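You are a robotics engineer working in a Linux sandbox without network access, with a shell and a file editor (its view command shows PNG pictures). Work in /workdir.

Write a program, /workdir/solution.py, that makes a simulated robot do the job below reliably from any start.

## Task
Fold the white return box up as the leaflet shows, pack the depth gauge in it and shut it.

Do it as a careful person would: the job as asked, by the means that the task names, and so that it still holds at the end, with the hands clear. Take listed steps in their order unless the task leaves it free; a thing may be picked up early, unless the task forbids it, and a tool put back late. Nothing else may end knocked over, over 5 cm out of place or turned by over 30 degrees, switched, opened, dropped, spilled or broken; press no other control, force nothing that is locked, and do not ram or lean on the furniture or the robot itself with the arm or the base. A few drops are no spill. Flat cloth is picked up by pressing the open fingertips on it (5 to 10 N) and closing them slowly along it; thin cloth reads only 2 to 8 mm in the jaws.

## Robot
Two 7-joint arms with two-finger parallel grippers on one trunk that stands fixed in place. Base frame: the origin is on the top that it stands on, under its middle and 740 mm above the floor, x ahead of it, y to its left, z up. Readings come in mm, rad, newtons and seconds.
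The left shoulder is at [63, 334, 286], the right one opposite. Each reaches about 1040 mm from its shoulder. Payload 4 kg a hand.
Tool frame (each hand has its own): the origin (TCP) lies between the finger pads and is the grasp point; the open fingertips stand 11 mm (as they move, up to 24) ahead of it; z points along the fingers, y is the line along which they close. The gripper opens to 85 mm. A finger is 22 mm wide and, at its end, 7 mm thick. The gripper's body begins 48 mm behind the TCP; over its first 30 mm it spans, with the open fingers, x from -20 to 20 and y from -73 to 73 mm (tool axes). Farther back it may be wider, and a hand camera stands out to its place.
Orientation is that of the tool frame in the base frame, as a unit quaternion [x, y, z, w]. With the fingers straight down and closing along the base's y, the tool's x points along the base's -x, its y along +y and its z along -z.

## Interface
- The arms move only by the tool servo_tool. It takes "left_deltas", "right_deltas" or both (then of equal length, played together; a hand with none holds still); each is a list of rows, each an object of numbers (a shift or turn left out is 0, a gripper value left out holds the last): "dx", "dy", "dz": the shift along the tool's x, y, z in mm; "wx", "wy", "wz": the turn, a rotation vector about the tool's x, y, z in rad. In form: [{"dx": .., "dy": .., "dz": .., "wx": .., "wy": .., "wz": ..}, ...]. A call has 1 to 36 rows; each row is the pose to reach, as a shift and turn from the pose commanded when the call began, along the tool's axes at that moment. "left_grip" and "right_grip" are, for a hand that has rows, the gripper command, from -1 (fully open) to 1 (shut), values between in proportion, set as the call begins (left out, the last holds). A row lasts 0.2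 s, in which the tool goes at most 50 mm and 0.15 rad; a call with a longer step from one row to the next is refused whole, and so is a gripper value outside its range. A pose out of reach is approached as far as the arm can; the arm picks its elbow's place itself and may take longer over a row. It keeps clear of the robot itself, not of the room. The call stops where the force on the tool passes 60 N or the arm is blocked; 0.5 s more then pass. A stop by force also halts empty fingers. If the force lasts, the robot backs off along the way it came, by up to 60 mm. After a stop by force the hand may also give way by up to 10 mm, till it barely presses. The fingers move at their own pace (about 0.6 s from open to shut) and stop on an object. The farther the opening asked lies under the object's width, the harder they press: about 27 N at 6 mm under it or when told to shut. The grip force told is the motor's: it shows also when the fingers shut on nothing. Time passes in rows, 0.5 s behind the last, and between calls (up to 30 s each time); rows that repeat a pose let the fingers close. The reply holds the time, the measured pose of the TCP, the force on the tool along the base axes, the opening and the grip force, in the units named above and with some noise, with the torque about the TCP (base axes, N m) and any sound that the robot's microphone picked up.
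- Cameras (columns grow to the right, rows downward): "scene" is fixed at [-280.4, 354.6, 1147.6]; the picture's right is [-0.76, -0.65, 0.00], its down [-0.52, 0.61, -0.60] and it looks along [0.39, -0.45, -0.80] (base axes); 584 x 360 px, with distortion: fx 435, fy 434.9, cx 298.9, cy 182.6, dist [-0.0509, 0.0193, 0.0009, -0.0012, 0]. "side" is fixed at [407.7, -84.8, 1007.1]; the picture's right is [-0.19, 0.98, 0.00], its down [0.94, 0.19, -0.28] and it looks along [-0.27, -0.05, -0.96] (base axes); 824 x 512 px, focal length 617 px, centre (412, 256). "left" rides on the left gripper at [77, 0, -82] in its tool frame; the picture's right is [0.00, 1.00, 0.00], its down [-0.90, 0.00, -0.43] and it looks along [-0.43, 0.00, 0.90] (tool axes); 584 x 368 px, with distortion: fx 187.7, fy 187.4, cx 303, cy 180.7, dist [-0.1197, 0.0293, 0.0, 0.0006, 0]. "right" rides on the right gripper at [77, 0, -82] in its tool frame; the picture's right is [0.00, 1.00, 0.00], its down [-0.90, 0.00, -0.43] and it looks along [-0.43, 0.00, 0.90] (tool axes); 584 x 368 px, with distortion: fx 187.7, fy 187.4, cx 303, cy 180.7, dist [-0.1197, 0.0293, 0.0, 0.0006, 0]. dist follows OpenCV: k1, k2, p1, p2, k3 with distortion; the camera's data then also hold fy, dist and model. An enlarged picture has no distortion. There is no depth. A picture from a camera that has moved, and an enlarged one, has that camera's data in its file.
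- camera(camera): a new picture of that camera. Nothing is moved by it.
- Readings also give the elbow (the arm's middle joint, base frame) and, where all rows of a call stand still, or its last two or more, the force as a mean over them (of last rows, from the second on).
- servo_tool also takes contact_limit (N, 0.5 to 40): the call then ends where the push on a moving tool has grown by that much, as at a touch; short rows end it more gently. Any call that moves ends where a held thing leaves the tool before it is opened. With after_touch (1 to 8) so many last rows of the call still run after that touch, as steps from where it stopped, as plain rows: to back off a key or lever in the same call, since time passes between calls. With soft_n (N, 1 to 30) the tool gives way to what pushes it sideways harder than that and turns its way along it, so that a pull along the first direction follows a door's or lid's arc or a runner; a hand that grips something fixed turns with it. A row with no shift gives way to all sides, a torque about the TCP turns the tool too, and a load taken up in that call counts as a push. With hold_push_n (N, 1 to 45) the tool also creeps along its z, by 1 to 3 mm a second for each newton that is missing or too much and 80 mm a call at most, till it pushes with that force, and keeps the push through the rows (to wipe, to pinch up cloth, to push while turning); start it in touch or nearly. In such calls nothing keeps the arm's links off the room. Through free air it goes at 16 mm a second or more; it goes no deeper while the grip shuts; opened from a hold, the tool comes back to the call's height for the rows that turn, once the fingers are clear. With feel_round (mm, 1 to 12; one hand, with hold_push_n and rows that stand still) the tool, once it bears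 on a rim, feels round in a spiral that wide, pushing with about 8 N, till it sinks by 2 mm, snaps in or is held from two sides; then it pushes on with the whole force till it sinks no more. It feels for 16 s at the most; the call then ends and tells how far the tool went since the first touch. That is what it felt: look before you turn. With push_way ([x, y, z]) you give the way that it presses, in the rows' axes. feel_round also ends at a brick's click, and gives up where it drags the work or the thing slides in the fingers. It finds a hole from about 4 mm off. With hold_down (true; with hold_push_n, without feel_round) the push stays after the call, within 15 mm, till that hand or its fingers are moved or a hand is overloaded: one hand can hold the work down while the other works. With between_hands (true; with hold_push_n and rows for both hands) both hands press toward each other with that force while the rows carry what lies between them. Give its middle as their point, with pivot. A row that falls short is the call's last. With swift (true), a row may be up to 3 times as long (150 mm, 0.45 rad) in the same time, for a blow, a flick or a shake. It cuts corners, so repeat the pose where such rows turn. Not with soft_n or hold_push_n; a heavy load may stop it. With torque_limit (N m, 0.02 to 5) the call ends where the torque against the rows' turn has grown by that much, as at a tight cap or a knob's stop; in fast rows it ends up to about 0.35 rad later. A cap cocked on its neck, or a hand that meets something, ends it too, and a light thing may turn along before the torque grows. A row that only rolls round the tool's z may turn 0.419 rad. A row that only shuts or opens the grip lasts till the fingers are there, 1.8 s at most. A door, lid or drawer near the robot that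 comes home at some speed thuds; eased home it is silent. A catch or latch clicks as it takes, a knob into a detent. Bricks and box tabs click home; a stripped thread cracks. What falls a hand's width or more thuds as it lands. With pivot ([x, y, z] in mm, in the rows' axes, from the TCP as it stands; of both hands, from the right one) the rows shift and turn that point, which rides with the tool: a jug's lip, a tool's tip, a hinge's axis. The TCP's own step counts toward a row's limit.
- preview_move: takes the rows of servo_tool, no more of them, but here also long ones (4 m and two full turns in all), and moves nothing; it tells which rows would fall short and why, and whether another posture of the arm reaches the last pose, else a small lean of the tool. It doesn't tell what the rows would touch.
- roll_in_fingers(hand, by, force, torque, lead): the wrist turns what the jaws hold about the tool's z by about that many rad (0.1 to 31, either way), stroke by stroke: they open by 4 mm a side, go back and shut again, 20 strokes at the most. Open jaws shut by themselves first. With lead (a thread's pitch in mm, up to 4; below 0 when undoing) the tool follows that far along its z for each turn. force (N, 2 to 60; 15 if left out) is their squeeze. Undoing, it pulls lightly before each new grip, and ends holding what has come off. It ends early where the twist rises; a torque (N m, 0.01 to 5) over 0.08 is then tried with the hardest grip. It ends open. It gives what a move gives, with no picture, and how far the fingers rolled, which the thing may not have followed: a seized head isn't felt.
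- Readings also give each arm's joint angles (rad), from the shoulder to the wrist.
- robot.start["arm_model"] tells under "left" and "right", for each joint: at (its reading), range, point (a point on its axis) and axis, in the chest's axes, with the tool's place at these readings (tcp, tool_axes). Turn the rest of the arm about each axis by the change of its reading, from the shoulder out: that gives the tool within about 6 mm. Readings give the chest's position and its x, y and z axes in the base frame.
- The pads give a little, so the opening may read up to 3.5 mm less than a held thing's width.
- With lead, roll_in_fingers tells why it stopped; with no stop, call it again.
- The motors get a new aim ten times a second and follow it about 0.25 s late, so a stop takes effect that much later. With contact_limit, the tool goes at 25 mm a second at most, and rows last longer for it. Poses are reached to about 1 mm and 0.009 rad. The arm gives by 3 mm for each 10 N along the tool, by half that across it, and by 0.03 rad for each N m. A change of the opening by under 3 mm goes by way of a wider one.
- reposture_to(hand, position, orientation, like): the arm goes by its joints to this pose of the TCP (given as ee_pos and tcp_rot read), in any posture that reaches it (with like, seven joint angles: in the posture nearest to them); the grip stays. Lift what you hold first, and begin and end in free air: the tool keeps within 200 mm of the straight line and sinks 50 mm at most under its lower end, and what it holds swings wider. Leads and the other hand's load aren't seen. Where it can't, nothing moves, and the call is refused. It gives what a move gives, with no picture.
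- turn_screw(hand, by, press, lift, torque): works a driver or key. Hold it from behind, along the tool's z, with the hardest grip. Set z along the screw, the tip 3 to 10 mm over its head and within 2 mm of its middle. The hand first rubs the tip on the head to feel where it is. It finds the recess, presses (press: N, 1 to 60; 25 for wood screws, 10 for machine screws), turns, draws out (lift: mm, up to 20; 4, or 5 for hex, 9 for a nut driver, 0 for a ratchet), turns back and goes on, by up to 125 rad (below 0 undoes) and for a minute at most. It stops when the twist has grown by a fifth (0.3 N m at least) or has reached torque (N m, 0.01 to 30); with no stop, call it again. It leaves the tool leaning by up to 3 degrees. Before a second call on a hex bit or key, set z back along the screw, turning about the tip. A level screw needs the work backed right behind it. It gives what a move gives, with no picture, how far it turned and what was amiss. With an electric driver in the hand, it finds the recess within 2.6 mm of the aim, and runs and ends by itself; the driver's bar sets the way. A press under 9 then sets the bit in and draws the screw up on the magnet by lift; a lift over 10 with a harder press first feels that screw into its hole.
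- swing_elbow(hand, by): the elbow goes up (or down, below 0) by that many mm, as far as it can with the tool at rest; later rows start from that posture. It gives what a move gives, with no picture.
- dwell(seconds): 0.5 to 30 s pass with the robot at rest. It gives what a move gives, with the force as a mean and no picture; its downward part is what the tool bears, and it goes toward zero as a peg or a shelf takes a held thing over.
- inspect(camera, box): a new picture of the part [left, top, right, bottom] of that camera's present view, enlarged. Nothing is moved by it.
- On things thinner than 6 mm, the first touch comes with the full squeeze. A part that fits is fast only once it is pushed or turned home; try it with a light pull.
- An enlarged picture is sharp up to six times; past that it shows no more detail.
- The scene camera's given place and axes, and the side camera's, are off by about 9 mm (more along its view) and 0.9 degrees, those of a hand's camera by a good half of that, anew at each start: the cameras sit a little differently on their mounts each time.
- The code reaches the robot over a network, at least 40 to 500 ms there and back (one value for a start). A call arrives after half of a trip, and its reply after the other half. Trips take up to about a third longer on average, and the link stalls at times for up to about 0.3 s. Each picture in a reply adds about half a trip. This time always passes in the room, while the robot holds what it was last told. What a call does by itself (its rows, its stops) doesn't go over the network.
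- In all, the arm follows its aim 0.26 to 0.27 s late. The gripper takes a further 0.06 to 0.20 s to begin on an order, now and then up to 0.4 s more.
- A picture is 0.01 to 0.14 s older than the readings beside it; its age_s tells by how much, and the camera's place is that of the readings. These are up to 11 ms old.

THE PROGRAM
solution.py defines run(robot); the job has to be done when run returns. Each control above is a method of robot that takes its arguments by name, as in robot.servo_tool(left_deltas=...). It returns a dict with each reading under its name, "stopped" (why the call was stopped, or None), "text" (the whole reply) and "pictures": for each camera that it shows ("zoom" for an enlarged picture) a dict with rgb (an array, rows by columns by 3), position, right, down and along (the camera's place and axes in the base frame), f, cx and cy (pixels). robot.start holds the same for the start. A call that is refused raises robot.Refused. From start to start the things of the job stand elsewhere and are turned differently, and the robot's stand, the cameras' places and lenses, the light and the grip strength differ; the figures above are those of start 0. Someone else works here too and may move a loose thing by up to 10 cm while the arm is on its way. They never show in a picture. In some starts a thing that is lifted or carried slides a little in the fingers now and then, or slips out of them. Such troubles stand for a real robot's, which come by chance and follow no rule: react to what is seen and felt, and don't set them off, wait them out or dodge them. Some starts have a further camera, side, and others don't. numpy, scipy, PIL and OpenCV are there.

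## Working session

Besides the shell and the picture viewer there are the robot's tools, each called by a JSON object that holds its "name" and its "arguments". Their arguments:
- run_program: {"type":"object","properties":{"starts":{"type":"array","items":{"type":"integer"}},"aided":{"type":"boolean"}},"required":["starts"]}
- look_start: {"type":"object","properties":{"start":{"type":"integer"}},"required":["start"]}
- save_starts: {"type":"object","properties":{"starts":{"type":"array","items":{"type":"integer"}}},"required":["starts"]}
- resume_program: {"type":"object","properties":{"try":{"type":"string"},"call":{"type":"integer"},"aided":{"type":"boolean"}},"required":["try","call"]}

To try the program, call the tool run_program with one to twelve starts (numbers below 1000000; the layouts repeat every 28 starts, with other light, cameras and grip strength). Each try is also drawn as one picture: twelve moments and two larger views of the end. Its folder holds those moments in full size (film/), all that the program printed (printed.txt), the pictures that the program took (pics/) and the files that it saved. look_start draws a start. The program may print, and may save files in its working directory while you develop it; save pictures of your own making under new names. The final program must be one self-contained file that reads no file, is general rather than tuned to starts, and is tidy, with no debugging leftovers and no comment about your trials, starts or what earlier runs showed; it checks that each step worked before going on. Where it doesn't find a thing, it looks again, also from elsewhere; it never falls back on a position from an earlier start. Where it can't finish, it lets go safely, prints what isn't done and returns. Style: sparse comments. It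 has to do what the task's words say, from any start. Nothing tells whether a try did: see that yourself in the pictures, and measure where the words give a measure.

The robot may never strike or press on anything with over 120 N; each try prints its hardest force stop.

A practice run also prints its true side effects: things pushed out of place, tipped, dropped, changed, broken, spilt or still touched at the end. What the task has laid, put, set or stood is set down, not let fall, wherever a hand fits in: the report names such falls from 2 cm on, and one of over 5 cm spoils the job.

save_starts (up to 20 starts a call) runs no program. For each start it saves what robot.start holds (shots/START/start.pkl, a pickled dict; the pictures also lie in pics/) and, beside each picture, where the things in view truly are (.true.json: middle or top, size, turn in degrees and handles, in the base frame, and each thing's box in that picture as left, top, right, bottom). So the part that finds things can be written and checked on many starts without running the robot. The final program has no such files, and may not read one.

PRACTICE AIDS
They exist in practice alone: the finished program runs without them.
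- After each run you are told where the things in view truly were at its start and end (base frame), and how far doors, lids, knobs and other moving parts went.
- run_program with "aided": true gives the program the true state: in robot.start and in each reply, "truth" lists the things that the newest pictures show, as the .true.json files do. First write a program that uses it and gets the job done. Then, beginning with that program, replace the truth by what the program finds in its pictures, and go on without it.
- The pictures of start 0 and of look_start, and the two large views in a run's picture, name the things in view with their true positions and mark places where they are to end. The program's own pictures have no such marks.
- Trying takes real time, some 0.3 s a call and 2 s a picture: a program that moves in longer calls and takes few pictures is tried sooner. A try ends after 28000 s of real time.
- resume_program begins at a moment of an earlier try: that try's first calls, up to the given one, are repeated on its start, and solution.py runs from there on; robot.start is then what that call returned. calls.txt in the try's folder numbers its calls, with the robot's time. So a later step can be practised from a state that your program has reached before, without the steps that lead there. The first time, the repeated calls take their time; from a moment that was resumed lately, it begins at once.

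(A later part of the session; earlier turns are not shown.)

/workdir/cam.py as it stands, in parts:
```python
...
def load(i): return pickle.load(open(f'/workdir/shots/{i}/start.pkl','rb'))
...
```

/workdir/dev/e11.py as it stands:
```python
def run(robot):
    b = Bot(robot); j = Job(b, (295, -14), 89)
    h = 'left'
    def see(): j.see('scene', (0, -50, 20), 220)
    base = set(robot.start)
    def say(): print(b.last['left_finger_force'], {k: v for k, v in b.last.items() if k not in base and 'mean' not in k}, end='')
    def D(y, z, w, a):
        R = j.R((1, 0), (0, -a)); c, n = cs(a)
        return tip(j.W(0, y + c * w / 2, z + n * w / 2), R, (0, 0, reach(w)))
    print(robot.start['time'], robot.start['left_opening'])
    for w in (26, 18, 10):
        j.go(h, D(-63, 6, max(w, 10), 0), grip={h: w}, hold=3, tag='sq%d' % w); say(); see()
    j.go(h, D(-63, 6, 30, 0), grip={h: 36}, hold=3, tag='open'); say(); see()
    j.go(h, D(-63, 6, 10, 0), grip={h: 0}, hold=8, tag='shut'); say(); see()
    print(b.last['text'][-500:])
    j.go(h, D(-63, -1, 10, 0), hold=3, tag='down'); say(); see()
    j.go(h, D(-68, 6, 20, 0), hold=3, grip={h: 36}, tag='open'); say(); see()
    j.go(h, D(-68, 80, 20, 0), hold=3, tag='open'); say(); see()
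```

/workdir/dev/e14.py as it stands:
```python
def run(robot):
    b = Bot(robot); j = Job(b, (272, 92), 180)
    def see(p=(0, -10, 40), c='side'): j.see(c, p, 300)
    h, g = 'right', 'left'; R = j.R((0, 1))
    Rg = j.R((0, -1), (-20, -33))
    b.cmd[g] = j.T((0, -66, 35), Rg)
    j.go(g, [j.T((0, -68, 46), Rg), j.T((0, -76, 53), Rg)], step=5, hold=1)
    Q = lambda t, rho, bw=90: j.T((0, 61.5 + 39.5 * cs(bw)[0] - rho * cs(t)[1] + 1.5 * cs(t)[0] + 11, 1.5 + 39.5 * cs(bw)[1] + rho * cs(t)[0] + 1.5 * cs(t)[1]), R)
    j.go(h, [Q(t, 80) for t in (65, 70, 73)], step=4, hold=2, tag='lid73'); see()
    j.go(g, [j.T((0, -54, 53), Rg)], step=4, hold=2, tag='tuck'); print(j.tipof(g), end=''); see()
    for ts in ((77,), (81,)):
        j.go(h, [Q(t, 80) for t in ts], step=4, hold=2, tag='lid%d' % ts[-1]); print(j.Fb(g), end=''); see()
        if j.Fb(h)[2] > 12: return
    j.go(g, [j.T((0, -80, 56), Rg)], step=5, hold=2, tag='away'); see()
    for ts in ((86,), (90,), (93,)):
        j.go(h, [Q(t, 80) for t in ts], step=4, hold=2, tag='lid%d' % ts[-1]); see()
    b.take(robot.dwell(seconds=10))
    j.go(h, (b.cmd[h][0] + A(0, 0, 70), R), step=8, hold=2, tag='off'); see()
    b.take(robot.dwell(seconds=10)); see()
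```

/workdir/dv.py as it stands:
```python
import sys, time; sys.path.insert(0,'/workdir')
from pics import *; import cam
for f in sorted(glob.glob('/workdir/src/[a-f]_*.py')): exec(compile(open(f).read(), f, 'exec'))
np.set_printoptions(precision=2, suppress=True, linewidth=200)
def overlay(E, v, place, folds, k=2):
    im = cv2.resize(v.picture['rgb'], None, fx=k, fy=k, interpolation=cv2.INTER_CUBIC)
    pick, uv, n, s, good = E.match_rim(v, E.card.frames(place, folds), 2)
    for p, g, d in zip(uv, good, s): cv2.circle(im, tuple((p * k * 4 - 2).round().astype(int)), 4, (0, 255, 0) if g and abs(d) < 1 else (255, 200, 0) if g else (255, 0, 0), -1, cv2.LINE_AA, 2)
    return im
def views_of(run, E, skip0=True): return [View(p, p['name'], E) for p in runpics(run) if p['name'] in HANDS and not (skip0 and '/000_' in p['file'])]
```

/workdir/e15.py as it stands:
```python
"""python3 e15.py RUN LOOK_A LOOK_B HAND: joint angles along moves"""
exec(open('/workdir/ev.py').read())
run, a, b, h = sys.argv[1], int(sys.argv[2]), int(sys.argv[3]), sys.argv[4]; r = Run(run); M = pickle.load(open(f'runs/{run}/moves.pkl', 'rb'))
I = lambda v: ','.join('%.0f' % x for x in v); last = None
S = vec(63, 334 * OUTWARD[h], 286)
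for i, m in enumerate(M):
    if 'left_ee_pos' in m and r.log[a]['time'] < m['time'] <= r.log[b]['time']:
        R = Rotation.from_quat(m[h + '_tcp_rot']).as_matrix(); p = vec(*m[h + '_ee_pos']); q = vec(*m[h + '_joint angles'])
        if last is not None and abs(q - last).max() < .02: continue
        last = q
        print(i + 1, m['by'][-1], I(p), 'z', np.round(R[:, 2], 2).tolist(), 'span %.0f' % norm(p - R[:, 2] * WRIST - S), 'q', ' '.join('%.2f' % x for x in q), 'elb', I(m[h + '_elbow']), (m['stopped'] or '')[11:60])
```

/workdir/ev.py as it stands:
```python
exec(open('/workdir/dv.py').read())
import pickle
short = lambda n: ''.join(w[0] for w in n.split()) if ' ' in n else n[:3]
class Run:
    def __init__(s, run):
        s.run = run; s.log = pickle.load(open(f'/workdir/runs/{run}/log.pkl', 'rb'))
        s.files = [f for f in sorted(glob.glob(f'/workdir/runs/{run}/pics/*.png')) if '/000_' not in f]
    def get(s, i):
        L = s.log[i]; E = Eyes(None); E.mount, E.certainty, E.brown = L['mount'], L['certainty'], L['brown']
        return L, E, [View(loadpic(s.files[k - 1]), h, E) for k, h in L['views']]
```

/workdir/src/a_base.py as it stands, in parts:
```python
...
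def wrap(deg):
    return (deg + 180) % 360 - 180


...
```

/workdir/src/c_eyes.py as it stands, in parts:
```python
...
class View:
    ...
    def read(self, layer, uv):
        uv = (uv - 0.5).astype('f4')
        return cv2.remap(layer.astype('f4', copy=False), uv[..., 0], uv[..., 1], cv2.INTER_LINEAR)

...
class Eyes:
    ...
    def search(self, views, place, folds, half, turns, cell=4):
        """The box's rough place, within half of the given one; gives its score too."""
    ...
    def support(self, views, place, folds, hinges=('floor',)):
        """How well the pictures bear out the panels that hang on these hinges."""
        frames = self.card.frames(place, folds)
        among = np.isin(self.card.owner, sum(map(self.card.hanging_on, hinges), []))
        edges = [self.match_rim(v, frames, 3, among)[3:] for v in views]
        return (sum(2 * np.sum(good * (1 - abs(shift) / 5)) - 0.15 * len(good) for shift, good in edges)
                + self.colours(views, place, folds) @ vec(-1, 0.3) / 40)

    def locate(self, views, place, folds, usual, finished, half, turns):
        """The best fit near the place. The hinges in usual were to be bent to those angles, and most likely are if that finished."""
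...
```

```bash
cd /workdir && tail -22 runs/074_start9/printed.txt | cut -c1-260; python3 - <<'EOF'
import pickle
L=pickle.load(open('/workdir/runs/074_start9/log.pkl','rb')); print([(i,round(l['time'])) for i,l in enumerate(L)][-8:])
EOF
```

```text
12 DEPTH GAUGE t1316 279,-21,-169 r0 r25
   REACH ['right hand out of reach, approached as far as the arm can: row 4 (row 4: joint 1 at its end (1 is at the shoulder); short by 8.0 mm and 0.017 rad)']
   REACH ['right hand out of reach, approached as far as the arm can: row 1 (row 1: joint 1 at its end (1 is at the shoulder); short by 5.0 mm and 0.017 rad)']
   heard thud
   REACH ['right hand out of reach, approached as far as the arm can: row 4 (row 4: joint 1 at its end (1 is at the shoulder); short by 28.0 mm and 0.0 rad)']
   REACH ['right hand out of reach, approached as far as the arm can: row 2 (row 2: joint 1 at its end (1 is at the shoulder); short by 9.0 mm and 0.0 rad)']
   REACH ['right hand out of reach, approached as far as the arm can: row 1 (row 1: joint 1 at its end (1 is at the shoulder); short by 10.0 mm and 0.0 rad)']
depth gauge: a pose was out of reach
   REACH ['right hand out of reach, approached as far as the arm can: row 2 (row 2: joint 1 at its end (1 is at the shoulder); short by 27.0 mm and 0.0 rad)']
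   REACH ['right hand out of reach, approached as far as the arm can: row 11 (row 11: joint 1 at its end (1 is at the shoulder); short by 13.0 mm and 0.035 rad)']
   REACH ['right hand out of reach, approached as far as the arm can: row 1']
   elbow r 133 -> 133 1.2s
   REACH ['left hand out of reach, approached as far as the arm can: row 16 (row 16: the arm would meet the other arm; short by 11.0 mm and 0.105 rad)']
   REACH ['right hand out of reach, approached as far as the arm can: row 1']
   elbow r 133 -> 133 1.2s
   REACH ['right hand out of reach, approached as far as the arm can: row 2 (row 2: the arm would meet the other arm; short by 19.0 mm and 0.07 rad)']
   REACH ['right hand out of reach, approached as far as the arm can: row 1']
   elbow r 133 -> 133 1.2s
   REACH ['right hand out of reach, approached as far as the arm can: row 1 (row 1: the arm would meet the other arm; short by 33.0 mm and 0.0 rad)']
   REACH ['right hand out of reach, approached as far as the arm can: row 1 (row 1: the arm would meet the other arm; short by 44.0 mm and 0.0 rad)']
Stopped: the gauge was lost from sight. Not done: depth gauge, wings, flap and lid.
real 2497 cpu 256 elbows 19 [141.8  73.5   2. ]
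[(54, 1235), (55, 1245), (56, 1265), (57, 1282), (58, 1291), (59, 1316), (60, 1367), (61, 1387)]
```

```bash
cd /workdir && grep '^flap' runs/074_start20/probe.txt | cut -c1-170; grep '^flap' runs/074_start2/probe.txt | cut -c1-170;  grep '^flap' runs/074_start1/probe.txt | cut -c1-170
```

```text
flap  19 p212 l -0,-0,72 o0 F -0,1,2 r -0,-77,195 o0 F -0,0,0 | 1,1 -0 bac 91 lid 64 fla 69 lw 86 rw 86 ls 89 rs 89
flap  19 p215 l -0,0,72 o0 F 0,1,1 r 1,-59,50 o0 F 0,-1,-0 | 0,0 -0 bac 90 lid 64 fla 99 lw 86 rw 86 ls 89 rs 89
flap  19 p216 l -0,0,72 o0 F -0,1,1 r 1,-58,43 o0 F 1,-1,8 | 0,0 -0 bac 90 lid 64 fla 93 lw 86 rw 86 ls 89 rs 89
flap  19 p217 l 1,-3,61 o0 F -2,1,6 r 1,-59,43 o0 F 1,-2,8 | 0,0 -0 bac 91 lid 75 fla 107 lw 86 rw 86 ls 89 rs 89
flap  19 p218 l 1,-4,60 o0 F -0,1,4 r 2,-97,67 o0 F 0,-0,-0 | 0,0 -0 bac 91 lid 77 fla 97 lw 86 rw 86 ls 89 rs 89
flap  19 p219 l 1,-5,56 o0 F -1,-0,3 r 2,-97,67 o0 F 0,0,0 | 0,0 -0 bac 90 lid 80 fla 96 lw 86 rw 86 ls 89 rs 89
flap  19 p220 l 1,-5,53 o0 F -3,3,12 r 2,-97,67 o0 F -0,0,0 | 0,0 -0 bac 91 lid 83 fla 95 lw 87 rw 87 ls 89 rs 89
flap  19 p221 l 1,-6,53 o0 F -5,3,20 r 1,-97,67 o0 F -0,0,-0 | 1,1 -0 bac 91 lid 83 fla 95 lw 87 rw 87 ls 89 rs 89
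flap  19 p222 l 1,-7,58 o0 F -0,0,0 r 1,-97,67 o0 F -0,-0,-1 | 1,1 -0 bac 90 lid 83 fla 95 lw 87 rw 87 ls 89 rs 89
flap  18 p174 l -1,0,72 o0 F 0,1,2 r -1,-76,193 o0 F -0,0,-0 | 1,-1 0 bac 91 lid 64 fla 70 lw 86 rw 86 ls 89 rs 89
flap  18 p177 l -2,-0,72 o0 F -0,1,1 r 0,-57,50 o0 F -0,-1,0 | 1,1 -1 bac 90 lid 65 fla 104 lw 86 rw 86 ls 89 rs 89
flap  18 p178 l -2,-0,72 o0 F 1,1,1 r 0,-57,43 o0 F 0,-2,9 | 1,1 -1 bac 90 lid 65 fla 100 lw 86 rw 86 ls 89 rs 89
flap  18 p179 l -1,-3,60 o0 F -1,0,6 r 0,-57,43 o0 F 0,-2,9 | 1,1 -1 bac 89 lid 77 fla 111 lw 87 rw 86 ls 89 rs 89
flap  18 p180 l -1,-4,59 o0 F -1,1,4 r -1,-95,66 o0 F 0,0,-0 | 1,1 0 bac 89 lid 79 fla 95 lw 87 rw 86 ls 89 rs 89
flap  18 p181 l -1,-4,57 o0 F -1,1,4 r -1,-95,66 o0 F -0,0,0 | 1,1 0 bac 90 lid 80 fla 95 lw 87 rw 86 ls 89 rs 89
flap  18 p182 l -1,-6,49 o0 F -0,2,3 r 0,-95,66 o0 F 0,0,0 | 1,1 -1 bac 91 lid 87 fla 93 lw 87 rw 87 ls 89 rs 89
flap  18 p183 l -1,-6,46 o0 F 1,1,5 r -1,-95,66 o0 F -0,0,0 | 1,1 0 bac 91 lid 91 fla 90 lw 87 rw 87 ls 89 rs 89
flap  18 p184 l -1,-6,59 o0 F 1,-0,0 r -1,-95,66 o0 F 1,0,-1 | 0,0 0 bac 91 lid 91 fla 90 lw 87 rw 87 ls 89 rs 89
flap  20 p202 l 2,1,71 o0 F -1,1,3 r 1,-80,191 o0 F 0,-0,-0 | -0,-1 0 bac 91 lid 64 fla 70 lw 86 rw 86 ls 89 rs 88
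flap  20 p205 l 1,1,71 o0 F 0,1,1 r -0,-58,50 o0 F -1,-2,0 | 0,0 0 bac 90 lid 65 fla 102 lw 86 rw 86 ls 89 rs 88
flap  20 p206 l 1,1,71 o0 F 0,1,1 r -1,-59,42 o0 F -1,-1,5 | 0,0 0 bac 90 lid 65 fla 95 lw 86 rw 86 ls 89 rs 88
flap  20 p207 l 0,-2,60 o0 F 0,2,6 r -0,-59,42 o0 F -1,-2,4 | 0,0 0 bac 91 lid 77 fla 107 lw 86 rw 86 ls 89 rs 88
flap  20 p208 l 1,-2,58 o0 F -0,1,4 r -1,-95,66 o0 F 0,0,0 | 0,0 0 bac 91 lid 78 fla 97 lw 86 rw 86 ls 89 rs 88
flap  20 p209 l 0,-3,56 o0 F 0,2,3 r -1,-95,67 o0 F -0,-0,0 | 0,0 0 bac 91 lid 81 fla 96 lw 87 rw 86 ls 89 rs 88
flap  20 p210 l 1,-4,48 o0 F 1,2,4 r 0,-94,67 o0 F -0,0,0 | -1,-1 0 bac 91 lid 88 fla 92 lw 87 rw 87 ls 89 rs 89
flap  20 p211 l 1,-5,45 o0 F -0,1,6 r 0,-94,67 o0 F -0,0,-0 | -1,-1 0 bac 91 lid 92 fla 89 lw 87 rw 87 ls 89 rs 89
flap  20 p212 l 1,-3,58 o0 F 0,-1,0 r 0,-94,67 o0 F -0,-0,-0 | -1,-1 0 bac 91 lid 92 fla 89 lw 87 rw 87 ls 89 rs 89
flap  21 p217 l 2,-6,55 o0 F -0,0,-0 r -4,-76,192 o0 F 0,-0,-0 | -1,0 0 bac 91 lid 92 fla 89 lw 87 rw 87 ls 89 rs 89
flap  21 p218 l 2,-9,48 o0 F -0,-0,0 r -4,-76,192 o0 F -0,-0,-0 | -1,0 0 bac 91 lid 92 fla 89 lw 87 rw 87 ls 89 rs 89
flap  21 p219 l 2,-9,44 o0 F 0,-0,6 r -4,-76,192 o0 F -0,0,-0 | -1,0 0 bac 90 lid 92 fla 88 lw 87 rw 87 ls 89 rs 89
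flap  21 p220 l 2,-6,58 o0 F -0,-1,-0 r -4,-76,192 o0 F -0,0,-0 | -1,0 0 bac 90 lid 92 fla 88 lw 87 rw 87 ls 89 rs 89
```

```bash
cd /workdir && python3 e15.py 074_start9 59 61 right | head -30; python3 - <<'EOF'
import pickle
s=pickle.load(open('/workdir/runs/074_start9/state_12.pkl','rb')); print(s['gauge_place'], s['place'], s['table']['limits'], s['table']['normals'].round(2).tolist())
EOF
grep -n 'gauge' runs/074_start9/printed.txt
```

```text
494 travel 313,-197,278 z [0.0, 0.0, -1.0] span 414 q 1.23 -0.04 0.73 1.99 0.03 1.18 -1.90 elb 64,-346,708 
495 travel 209,-544,219 z [-0.01, 0.26, -0.97] span 399 q 1.04 -0.97 1.29 2.04 0.66 1.52 1.57 elb -103,-633,528 
496 lift_elbow 209,-544,219 z [-0.01, 0.26, -0.97] span 400 q 1.43 -0.20 2.50 2.03 0.00 1.18 2.64 elb 66,-409,699 
499 pick_gauge 206,-547,111 z [0.0, 0.26, -0.97] span 348 q 1.47 -0.46 2.51 2.20 0.18 0.81 2.49 elb 61,-514,665 
501 pick_gauge 204,-545,54 z [-0.0, 0.26, -0.97] span 329 q 1.57 -0.60 2.62 2.26 0.30 0.61 2.40 elb 74,-565,637 
502 pick_gauge 205,-544,25 z [-0.0, 0.26, -0.97] span 324 q 1.63 -0.68 2.69 2.27 0.35 0.51 2.37 elb 92,-591,617 
504 bear 205,-545,36 z [-0.0, 0.25, -0.97] span 326 q 1.60 -0.65 2.66 2.26 0.33 0.55 2.37 elb 86,-581,623 
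505 bear 310,-417,35 z [-0.14, 0.22, -0.97] span 330 q 2.17 -0.68 2.57 2.25 0.41 0.56 2.24 elb 220,-536,616 
508 bear 509,-118,35 z [-0.25, 0.07, -0.97] span 559 q 3.03 -1.06 2.33 1.45 0.57 1.12 2.08 elb 426,-355,497 
509 bear 511,-44,34 z [-0.26, 0.05, -0.96] span 598 q 3.06 -1.46 1.64 1.28 1.19 1.59 1.77 elb 476,-353,338 
512 set_down 510,-44,25 z [-0.25, 0.05, -0.97] span 594 q 3.06 -1.47 1.65 1.30 1.20 1.57 1.76 elb 477,-351,332 
513 rise 509,-45,106 z [-0.25, 0.05, -0.97] span 603 q 3.06 -1.33 1.62 1.26 1.08 1.65 1.77 elb 467,-349,391 
514 rise 507,-47,153 z [-0.25, 0.05, -0.97] span 611 q 3.06 -1.25 1.61 1.22 1.00 1.69 1.79 elb 460,-351,422 
515 rise 508,-48,162 z [-0.25, 0.06, -0.97] span 611 q 3.06 -1.25 1.59 1.22 1.00 1.71 1.78 elb 456,-353,426 
516 rise 507,-49,189 z [-0.25, 0.07, -0.97] span 618 q 3.06 -1.22 1.56 1.18 0.99 1.76 1.78 elb 452,-348,435 
[ 206. -541.   90.] [ 279.30832465  -21.08073736 -169.29934543] [ 350. 1020.  370.  550.] [[-1.0, -0.0], [0.0, -1.0], [1.0, 0.0], [-0.0, 1.0]]
2:  gauge 204,140,228 -> 200,-550,90
61:depth gauge: a pose was out of reach
74:Stopped: the gauge was lost from sight. Not done: depth gauge, wings, flap and lid.
```

View /workdir/runs/074_start9/film.png

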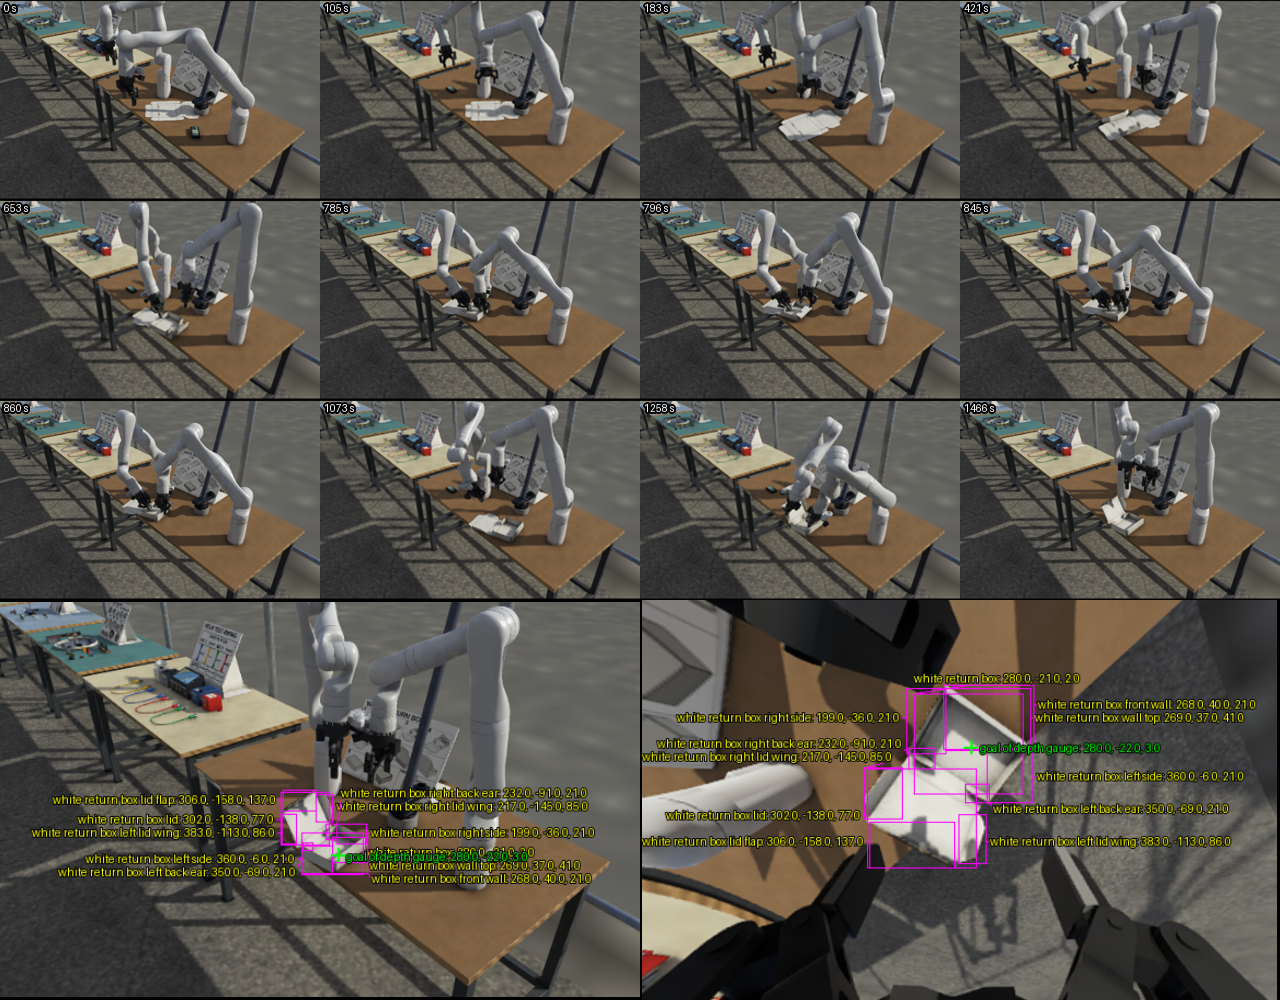

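```bash
cd /workdir && cat e14.py e11.py; cat ev.py | head -50; grep -h '^  L[0-9]*n* *\[' runs/074_start*/printed.txt | awk '{print}' | python3 -c "
import sys,re
n=0
for l in sys.stdin:
    v=[float(x) for x in re.search(r'\[(.*?)\]',l)[1].split()]
    n+= max(abs(v[0]),abs(v[1]))>4
print(n)"; grep -n '^  L[0-9]*n* *\[ *-*\([4-9]\|[1-9][0-9]\)\|^  L[0-9]*n* *\[ *[-0-9.]* *-*\([4-9]\|[1-9][0-9]\)\.' runs/074_start*/printed.txt | cut -c1-150
```

```text
"""RUN:LOOK[u] ...: one look replayed from the true state before it (u: unfinished)"""
exec(open('/workdir/ev.py').read())
ST = leaflet()
for spec in sys.argv[1:]:
    run, looks = spec.split(':'); r = Run(run)
    for s in (looks.split(',') if looks else [str(i) for i, L in enumerate(r.log) if L['usual']]):
        i = int(s.rstrip('u')); L, E, V = r.get(i); tp, tf = L['truth']; usual = L['usual']
        folds = {n: a for n, a in tf.items() if n in L['before'][1]}; folds.update({n: L['before'][1][n] for n in usual})
        t = time.time(); fit = E.locate(V, L['before'][0], folds, usual, L.get('finished', 'u' not in s), L['half'], L['turns']); bare = E.bare(V, fit.place, fit.folds)
        ok = fit.count >= 40 and fit.share > .18 and bare < .1
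        e = wrap(fit.place - tp); bad = ['%s %.0f/%.0f' % (short(n), fit.folds.get(n, 0), x) for n, x in tf.items() if abs(fit.folds.get(n, 0) - x) > 12 or n in usual]
        print(run[-7:], s, '' if ok else 'FAILED', e.round(1), 'sh %.2f b %.2f' % (fit.share, bare), *bad, '%.0fs' % (time.time() - t), '<<<' * any(abs(fit.folds.get(n, 0) - x) > 9 for n, x in tf.items()), flush=True)
"""RUN LOOK hinge...: support against one hinge's angle about the true state"""
exec(open('/workdir/ev.py').read())
r = Run(sys.argv[1]); L, E, V = r.get(int(sys.argv[2])); tp, tf = L['truth']
fit = E.refine(V, tp, tf); print(wrap(fit.place - tp), 'share %.2f n %d support %.0f' % (fit.share, fit.count, E.support(V, fit.place, tf)))
for n in sys.argv[3:]:
    print(n, round(tf[n]), ' '.join('%d:%.0f' % (a, E.support(V, fit.place, {**tf, n: a}, [n])) for a in range(int(tf[n] // 5 * 5) - 30, 100, 5)))
cv2.imwrite('/tmp/o.png', np.vstack([overlay(E, v, fit.place, tf) for v in V])[..., ::-1])
exec(open('/workdir/dv.py').read())
import pickle
short = lambda n: ''.join(w[0] for w in n.split()) if ' ' in n else n[:3]
class Run:
    def __init__(s, run):
        s.run = run; s.log = pickle.load(open(f'/workdir/runs/{run}/log.pkl', 'rb'))
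        s.files = [f for f in sorted(glob.glob(f'/workdir/runs/{run}/pics/*.png')) if '/000_' not in f]
    def get(s, i):
        L = s.log[i]; E = Eyes(None); E.mount, E.certainty, E.brown = L['mount'], L['certainty'], L['brown']
        return L, E, [View(loadpic(s.files[k - 1]), h, E) for k, h in L['views']]
13
runs/074_start11/printed.txt:55:  L68  [-8.5  8.   0.2] 
runs/074_start11/printed.txt:56:  L69  [-9.1  6.   0.3] 
runs/074_start13/printed.txt:45:  L44  [ 5.6 -1.3  1.7] inn 96/99 top 82/80 fro 90/89 
runs/074_start16/printed.txt:45:  L62  [-0.3  4.1  0.1] 
runs/074_start16/printed.txt:50:  L63  [-0.   7.3  0.8] 
runs/074_start16/printed.txt:52:  L64n  [-1.2  8.2  0.2] fro 73/89 
runs/074_start16/printed.txt:54:  L65  [-1.5  8.6  0.4] fro 73/89 
runs/074_start16/printed.txt:57:  L68  [ 7.   1.6 -0.1] 
runs/074_start16/printed.txt:58:  L69  [ 4.8  2.7 -0.7] 
runs/074_start16/printed.txt:61:  L70  [ 5.2  3.  -0.8] 
runs/074_start17/printed.txt:74:  L64  [ 177.5 -134.5  -38. ] lw 75/86 bac 77/85 lid 25/24 rw 85/58 tilt 150
runs/074_start19/printed.txt:29:  L32  [4.9 1.7 0.8] inn 96/98 top 82/81 fro 90/89 
runs/074_start25/printed.txt:73:  L86  [-103.4   32.4   72.3] bac 85/38 lw 85/51 rw 85/55 lid 25/11 
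```

```bash
cd /workdir && sed -n '40,64p' runs/074_start16/printed.txt | cut -c1-150; python3 e11.py 074_start16 63 front back lid; cp /tmp/o.png /tmp/o1.png;  python3 e11.py 074_start11 68 back lid; python3 -c "
import cv2,numpy as np
a,b=cv2.imread('/tmp/o1.png'),cv2.imread('/tmp/o.png'); print(a.shape); c=np.hstack([a,b]); cv2.imwrite('/tmp/o2.png', cv2.resize(c,None,fx=1400/c.shape[1],fy=1400/c.shape[1],interpolation=cv2.INTER_AREA))"
```

```text
10 LID OFF THE TABLE t1068 282,280,-0 l3 r24
  L57   bac 24/24 
11 BACK WALL t1107 284,280,-0 l2 r23
  L60   lid 4/14 bac 54/46 
  L61  [ 0.2  3.3 -0.4] 
  L62  [-0.3  4.1  0.1] 
  > 341,343,10 off 
12 DEPTH GAUGE t1198 341,343,10 l0 r30
   REACH ['right hand out of reach, approached as far as the arm can: row 1 (row 1: the arm would meet the other arm; short by 12.0 mm and 0.0 rad)']
depth gauge: a pose was out of reach
  L63  [-0.   7.3  0.8] 
12 DEPTH GAUGE t1219 341,346,11 l0 r30
  L64n  [-1.2  8.2  0.2] fro 73/89 
  gauge 46,152,60 -> 341,342,-170
  L65  [-1.5  8.6  0.4] fro 73/89 
  > 344,335,110 off 4,-5,-0
   elbow l 45 -> 45 0.0s
  L68  [ 7.   1.6 -0.1] 
  L69  [ 4.8  2.7 -0.7] 
  > 331,326,119 off 11,6,-1
   elbow l 46 -> 46 1.3s
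  L70  [ 5.2  3.  -0.8] 
  L71  [ 3.7  2.  -0.1] 
  > 324,321,120 off 
13 WINGS t1378 324,321,120 r2 r9
[ 1.43 -0.86  0.46] share 0.48 n 154 support 299
front 89 55:40 60:44 65:41 70:46 75:55 80:76 85:123 90:125 95:96
back 45 15:-39 20:-33 25:-31 30:-25 35:-8 40:26 45:162 50:27 55:17 60:-8 65:-15 70:-12 75:-9 80:-7 85:4 90:10 95:13
lid 14 -20:-33 -15:-22 -10:-20 -5:-24 0:-8 5:10 10:52 15:129 20:24 25:18 30:7 35:0 40:-2 45:-2 50:1 55:11 60:5 65:7 70:8 75:13 80:20 85:20 90:20 95:25
[2.2  0.38 0.11] share 0.79 n 209 support 502
back 49 15:-14 20:-21 25:-25 30:-14 35:-6 40:9 45:93 50:226 55:106 60:59 65:12 70:-6 75:-23 80:-27 85:-35 90:-32 95:-39
lid 22 -10:-31 -5:-31 0:-24 5:-14 10:-9 15:54 20:149 25:152 30:102 35:93 40:29 45:5 50:-7 55:-14 60:-12 65:-7 70:-2 75:4 80:9 85:17 90:23 95:28
(1472, 1168, 3)
```

View /tmp/o2.png

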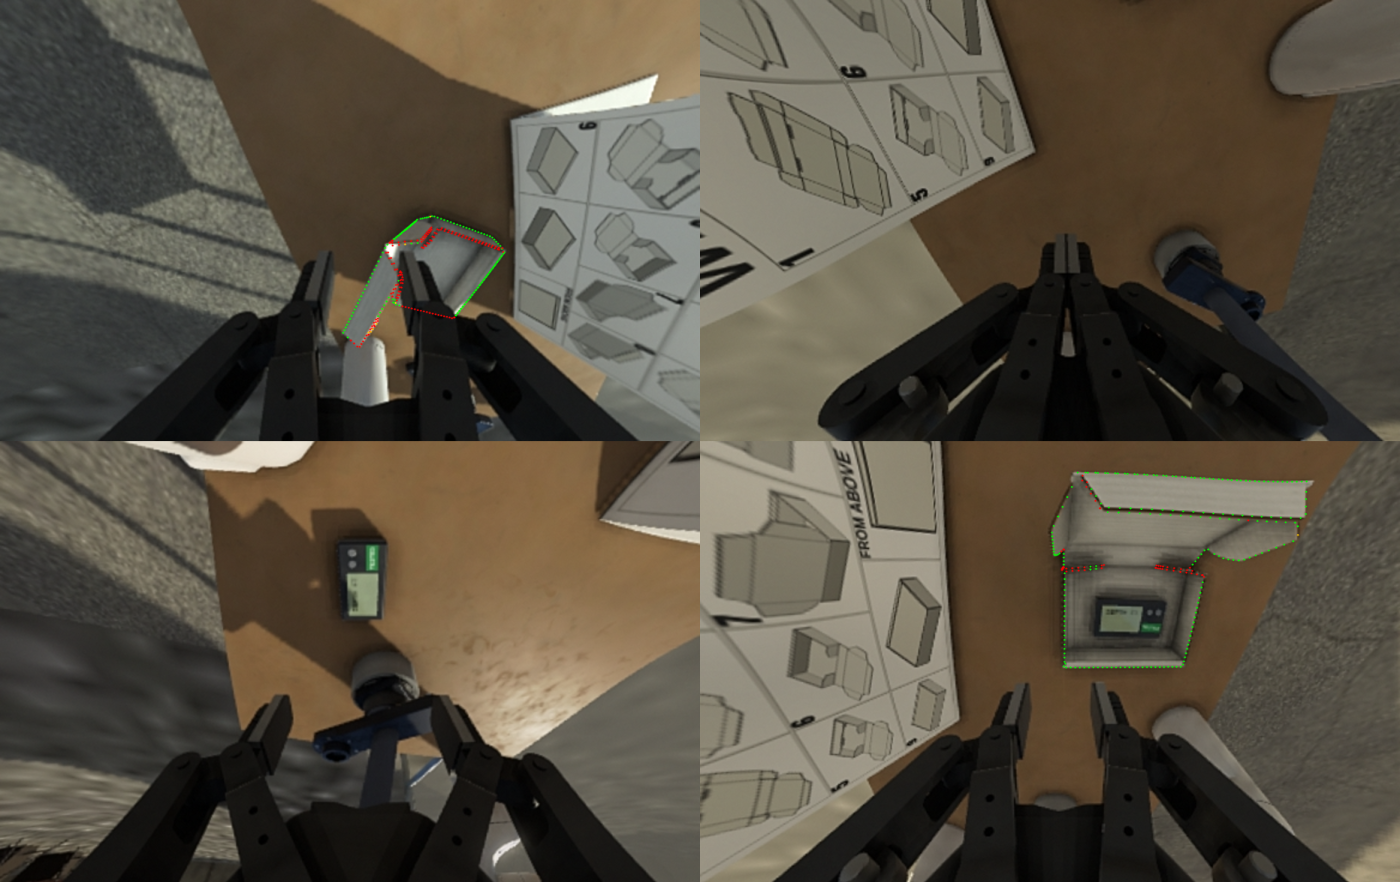

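```bash
cd /workdir && cat > e17.py <<'EOF'
"""RUN LOOK: candidates of one locate from the logged state"""
exec(open('/workdir/ev.py').read())
r = Run(sys.argv[1])
old = Eyes.refine
for i in map(int, sys.argv[2:]):
    L, E, V = r.get(i); tp, tf = L['truth']
    def refine(self, views, p, f, loose=None, learn=False):
        fit = old(self, views, p, f, loose, learn)
        print('   from', wrap(p - tp).round(1), 'to', wrap(fit.place - tp).round(1), *['%s %.0f>%.0f' % (short(n), f.get(n, 0), fit.folds[n]) for n in loose], 'sh %.2f n %d sup %.0f' % (fit.share, fit.count, self.support(views, fit.place, fit.folds)))
        return fit
    Eyes.refine = refine
    print(i, 'wrong before:', {short(n): (round(a), round(tf[n])) for n, a in L['before'][1].items() if abs(a - tf[n]) > 4})
    E.locate(V, *L['before'], L['usual'], L['finished'], L['half'], L['turns'])
EOF
python3 e17.py 074_start11 68 69; python3 e17.py 074_start16 60 61 63 68;  python3 e17.py 074_start13 44; python3 e17.py 074_start19 32
```

```text
68 wrong before: {'lbe': (80, 85), 'rbe': (79, 85), 'fla': (75, 66)}
   from [0.8 1.4 0. ] to [-8.5  8.   0.2] fro 90>90 bac 49>46 lid 22>18 sh 0.50 n 117 sup 332
69 wrong before: {'lbe': (80, 86), 'rbe': (79, 85), 'fla': (75, 66), 'lid': (18, 22)}
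   from [-9.2  3.7  0.2] to [-9.1  6.   0.3] fro 90>90 bac 46>47 lid 18>16 sh 0.46 n 111 sup 343
60 wrong before: {'lbe': (79, 85), 'rw': (52, 57), 'bac': (23, 46), 'lid': (0, 14)}
   from [ 0.4 -1.2 -0.4] to [ 0.9 -1.8 -0.3] bac 46>48 lid 14>11 fro 86>86 sh 0.50 n 198 sup 400
   from [ 0.9 -1.8 -0.3] to [ 0.9 -1.8 -0.3] bac 46>48 lid 14>11 fro 86>86 sh 0.50 n 197 sup 400
   from [ 0.4 -1.2 -0.4] to [ 1.1 -2.4 -0.4] bac 23>52 fro 86>87 sh 0.34 n 146 sup 305
   from [ 1.1 -2.4 -0.4] to [ 0.9 -1.8 -0.3] bac 46>48 lid 14>11 fro 86>86 sh 0.50 n 197 sup 400
   from [ 0.4 -1.2 -0.4] to [ 1.3 -0.4 -0.2] bac 29>54 fro 86>85 sh 0.48 n 189 sup 430
   from [ 1.3 -0.4 -0.2] to [ 0.9 -1.8 -0.3] bac 46>48 lid 14>11 fro 86>86 sh 0.51 n 199 sup 400
   from [ 0.4 -1.2 -0.4] to [ 0.9 -2.4 -0.3] bac 36>47 lid 8>12 fro 86>87 sh 0.50 n 196 sup 399
   from [ 0.9 -2.4 -0.3] to [ 0.9 -1.8 -0.3] bac 46>48 lid 14>11 fro 86>86 sh 0.50 n 197 sup 400
61 wrong before: {'lbe': (79, 85), 'fro': (85, 89), 'rw': (52, 57), 'bac': (54, 46), 'lid': (4, 14)}
   from [ 1.3 -0.4 -0.2] to [ 0.2  3.3 -0.4] fro 85>85 bac 54>57 sh 0.54 n 234 sup 724
63 wrong before: {'lbe': (79, 84), 'fro': (82, 89), 'rw': (52, 57), 'bac': (56, 45), 'lid': (4, 14)}
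   from [-0.3  4.1  0.1] to [-0.   7.3  0.8] fro 82>75 bac 56>56 sh 0.41 n 126 sup 254
   from [ 1.7 10.1  0.1] to [-0.1  7.4  0.8] fro 82>75 bac 56>56 sh 0.40 n 124 sup 253
68 wrong before: {'lbe': (79, 84), 'rw': (52, 57), 'bac': (51, 45), 'lid': (4, 14)}
   from [ 0.8 -0.8 -0.1] to [ 7.   1.6 -0.1] fro 87>96 bac 51>50 sh 0.37 n 84 sup 300
44 wrong before: {'ls': (79, 88), 'lfe': (79, 90), 'rs': (83, 88), 'rfe': (79, 90), 'top': (66, 80), 'fro': (44, 89), 'inn': (0, 99)}
   from [ 0.7 -1.   0.5] to [ 5.6 -1.3  1.7] fro 89>90 top 82>82 inn 96>96 sh 0.37 n 145 sup 515
   from [6.7 1.  3.5] to [ 5.6 -1.2  1.7] fro 89>90 top 82>82 inn 96>96 sh 0.37 n 143 sup 513
   from [ 5.6 -1.3  1.7] to [ 5.6 -1.1  1.7] fro 89>90 top 95>94 inn 96>95 sh 0.39 n 157 sup 506
   from [ 0.7 -1.   0.5] to [ 5.6 -0.8  1.8] fro 44>44 top 66>66 sh 0.18 n 92 sup 346
   from [6.7 1.  3.5] to [ 5.6 -0.8  1.8] fro 44>44 top 66>66 sh 0.18 n 92 sup 346
   from [ 5.6 -0.8  1.8] to [ 5.6 -1.1  1.7] fro 89>90 top 95>94 inn 96>95 sh 0.38 n 154 sup 506
   from [ 0.7 -1.   0.5] to [5.5 0.6 2. ] fro 55>85 top 70>70 inn 24>24 sh 0.31 n 132 sup 488
   from [ 5.4 16.1  3.5] to [5.5 0.8 2.1] fro 55>85 top 70>70 inn 24>24 sh 0.31 n 135 sup 492
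   from [5.5 0.8 2.1] to [ 5.7 -1.1  1.7] fro 85>87 top 40>40 inn 10>10 sh 0.30 n 122 sup 492
   from [ 0.7 -1.   0.5] to [ 5.6 -0.7  1.7] fro 69>88 top 75>75 inn 53>53 sh 0.35 n 124 sup 475
   from [5.1 6.1 3.5] to [ 5.5 -0.4  1.8] fro 69>88 top 75>75 inn 53>53 sh 0.37 n 139 sup 477
   from [ 5.5 -0.4  1.8] to [ 5.6 -1.1  1.7] fro 89>90 top 95>94 inn 96>95 sh 0.39 n 156 sup 509
32 wrong before: {'ls': (80, 88), 'lfe': (81, 90), 'rs': (78, 88), 'rfe': (82, 90), 'top': (66, 81), 'fro': (44, 89), 'inn': (0, 98)}
   from [-0.7 -1.6 -0.9] to [4.9 1.7 0.8] fro 89>90 top 82>82 inn 96>96 sh 0.47 n 202 sup 618
   from [4.9 1.7 0.8] to [4.8 1.7 0.8] fro 90>90 top 95>94 inn 96>95 sh 0.47 n 213 sup 618
   from [-0.7 -1.6 -0.9] to [5.  1.3 0.8] fro 44>44 top 66>66 sh 0.24 n 130 sup 429
   from [5.  1.3 0.8] to [4.8 1.6 0.8] fro 90>90 top 95>94 inn 96>95 sh 0.47 n 213 sup 621
   from [-0.7 -1.6 -0.9] to [4.8 2.  0.8] fro 55>88 top 70>71 inn 24>24 sh 0.38 n 161 sup 537
   from [4.8 2.  0.8] to [4.9 1.7 0.8] fro 90>90 top 95>94 inn 96>95 sh 0.47 n 210 sup 617
   from [-0.7 -1.6 -0.9] to [4.8 2.  0.8] fro 69>90 top 75>75 inn 53>53 sh 0.46 n 195 sup 601
   from [3.7 9.6 2.1] to [4.9 2.  0.8] fro 69>89 top 75>75 inn 53>53 sh 0.46 n 194 sup 593
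   from [4.8 2.  0.8] to [4.9 1.6 0.8] fro 90>90 top 95>94 inn 96>95 sh 0.47 n 212 sup 623
```

```bash
cd /workdir && cat > e18.py <<'EOF'
"""true and perceived angles at the start of each step"""
import pickle, glob, sys, numpy as np
short = lambda n: ''.join(w[0] for w in n.split()) if ' ' in n else n[:3]
for k in (2, 4, 5, 6, 7, 9, 10, 11, 12, 13, 14):
    T, P = {}, {}
    for f in sum((glob.glob(f'runs/{b}_start*/state_{k:02d}.pkl') for b in sys.argv[1:]), []):
        s = pickle.load(open(f, 'rb'))
        if s['truth'][0] is None: continue
        for n, a in s['truth'][1].items():
            key = short(n)[1:] if n.split()[0] in ('left', 'right') else short(n)
            T.setdefault(key, []).append(a); P.setdefault(key, []).append(s['folds'].get(n, 0) - a)
    print(k, ' '.join('%s %.0f..%.0f..%.0f(e%.0f,%.0f)' % (n, min(v), np.median(v), max(v), min(P[n]), max(P[n])) for n, v in sorted(T.items()) if max(map(abs, v)) > 4))
EOF
python3 e18.py 074; sed -n 1,16p runs/074_start1/printed.txt | cut -c1-150
```

```text
2 be -39..-31..-11(e-4,12) fe -39..-31..-11(e-14,13) s 79..82..93(e-14,4)
4 be 79..82..83(e-3,1) fe 80..82..84(e-3,8) s 77..80..88(e-9,6)
5 be 79..82..83(e-3,1) fe 80..82..84(e-3,8) fro 1..1..6(e-6,-1) s 77..81..88(e-9,5) top 74..75..78(e-9,4)
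6 be 79..82..83(e-3,1) fe 80..82..84(e-3,8) fro 41..43..45(e-4,2) s 76..80..86(e-7,6) top 65..69..72(e-2,4)
7 be 79..82..83(e-2,1) fe 90..90..90(e-0,-0) fro 89..89..89(e-0,-0) inn 96..98..99(e-3,-0) s 88..89..92(e-2,1) top 80..81..82(e-0,2)
9 be 79..82..83(e-2,1) fe 90..90..90(e-0,-0) fro 89..89..89(e-3,2) inn 95..97..99(e-3,1) s 88..89..91(e-2,1) top 80..82..84(e-2,2) w 55..58..63(e-9,15)
10 be 79..82..83(e-2,1) fe 90..90..90(e-0,-0) fla 66..69..70(e-4,9) fro 89..89..89(e-7,2) inn 95..97..99(e-3,1) s 88..89..91(e-2,1) top 80..82..84(e-2,2) w 55..58..63(e-9,15)
11 bac 22..24..26(e-3,1) be 79..82..83(e-3,1) fe 90..90..90(e-0,-0) fla 66..69..70(e-4,9) fro 89..89..89(e-4,0) inn 94..96..99(e-3,2) s 88..89..90(e-1,1) top 80..82..85(e-3,2) w 55..58..63(e-9,15)
12 bac 45..46..46(e-3,8) be 84..85..86(e-6,-2) fe 90..90..90(e-0,-0) fla 66..69..70(e-4,9) fro 89..89..89(e-6,1) inn 94..96..99(e-3,2) lid 13..14..15(e-11,4) s 88..89..90(e-1,1) top 80..82..85(e-3,2) w 55..58..63(e-8,15)
13 bac 45..46..46(e-5,11) be 84..85..86(e-6,-2) fe 90..90..90(e-0,-0) fla 66..69..70(e-4,9) fro 89..89..89(e-17,3) inn 94..97..99(e-3,2) lid 13..14..15(e-10,9) s 88..89..90(e-1,1) top 80..82..85(e-3,2) w 55..58..63(e-8,15)
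14 bac 86..90..90(e-1,1) be 89..90..90(e-4,-3) fe 90..90..90(e-0,-0) fla 67..69..70(e-4,4) fro 89..89..89(e-0,3) inn 91..93..95(e1,5) lid 50..52..55(e-1,2) s 88..89..89(e-0,0) top 84..86..88(e-6,-2) w 83..85..86(e-0,3)
squeeze True
  gauge 228,148,0 -> 300,450,90
  > 262,-47,123 off -58,-47,-57
  > 334,-42,150 off 14,-42,-30
  > 341,-14,168 off 21,-14,-12
   elbow l 90 -> 50 1.7s
  > 322,-1,179 off 
0 RIGHT SIDE t277 321,-0,179 l0 r18
  L12   rs 9/9 
0 RIGHT SIDE t332 325,-1,179 l0 r15
  L15   rs 83/84 
1 LEFT SIDE t389 327,-0,179 l0 r13
  L18   ls 25/80 
1 LEFT SIDE t465 324,0,179 l0 r16
  L19   ls 25/80 
  L20n   ls 25/80 
```

```bash
cd /workdir && sed -n 16,34p runs/074_start1/printed.txt | cut -c1-150; python3 e17.py 074_start1 18; python3 e11.py 074_start1 18 'left side' 'left front ear' 'left back ear'; python3 -c "
import cv2
c=cv2.imread('/tmp/o.png'); cv2.imwrite('/tmp/o2.png', cv2.resize(c,None,fx=.8,fy=.8,interpolation=cv2.INTER_AREA))"
```

```text
  L20n   ls 25/80 
  L21   ls 30/88 
1 LEFT SIDE t511 324,0,179 l0 r16
  L22   ls 30/88 
  L23n   ls 30/88 
  L24   ls 20/91 
1 LEFT SIDE t559 324,-0,179 l0 r16
  L25   ls 20/91 
  L26n   ls 20/91 
  L27   ls 79/93 
2 LEFT EARS t605 323,-1,180 l0 r17
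  L28   ls 79/93 
  L29n   ls 79/93 
  L30   lfe 82/81 lbe 82/82 
3 RIGHT EARS t660 323,-1,180 r4 r16
  L33   rfe 82/83 rbe 81/83 
4 TOP t716 322,-0,180 l0 r18
  L35n FAILED [-1.9 -0.5 -0.3] 
  L36   top 78/78 
18 wrong before: {'ls': (0, 80), 'lfe': (0, -18), 'lbe': (0, -18)}
   from [ 1.5  0.1 -0.8] to [-0.8  0.4 -0.6] ls 81>82 lfe -25>-23 lbe -25>-25 sh 0.42 n 247 sup 700
   from [-0.8  0.4 -0.6] to [-0.8  0.4 -0.6] ls 25>25 lfe -25>-25 lbe -25>-25 sh 0.46 n 244 sup 714
   from [ 1.5  0.1 -0.8] to [-0.8  0.4 -0.6] sh 0.43 n 243 sup 712
   from [-0.8  0.4 -0.6] to [-0.8  0.4 -0.6] ls 25>25 lfe -25>-25 lbe -25>-25 sh 0.46 n 244 sup 714
   from [ 1.5  0.1 -0.8] to [-0.8  0.4 -0.6] ls 20>20 lfe -6>-8 lbe -6>-6 sh 0.44 n 243 sup 718
   from [-0.8  0.4 -0.6] to [-0.8  0.4 -0.6] ls 25>25 lfe -25>-25 lbe -25>-25 sh 0.46 n 245 sup 714
   from [ 1.5  0.1 -0.8] to [-0.8  0.4 -0.6] ls 45>45 lfe -14>-11 lbe -14>-14 sh 0.41 n 248 sup 705
   from [-0.8  0.4 -0.6] to [-0.8  0.4 -0.6] ls 25>25 lfe -25>-25 lbe -25>-25 sh 0.46 n 244 sup 714
[-0.78  0.31 -0.56] share 0.43 n 252 support 699
left side 80 50:267 55:268 60:273 65:271 70:264 75:266 80:264 85:261 90:258 95:257
left front ear -18 -50:277 -45:277 -40:278 -35:278 -30:278 -25:281 -20:282 -15:281 -10:278 -5:279 0:281 5:280 10:281 15:280 20:280 25:280 30:280 35:280 40:279 45:279 50:278 55:278 60:278 65:278 70:278 75:278 80:277 85:277 90:277 95:280
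left back ear -18 -50:278 -45:278 -40:278 -35:278 -30:279 -25:279 -20:279 -15:279 -10:278 -5:279 0:279 5:280 10:281 15:281 20:281 25:281 30:281 35:280 40:280 45:280 50:279 55:279 60:279 65:279 70:278 75:279 80:278 85:278 90:278 95:278
```

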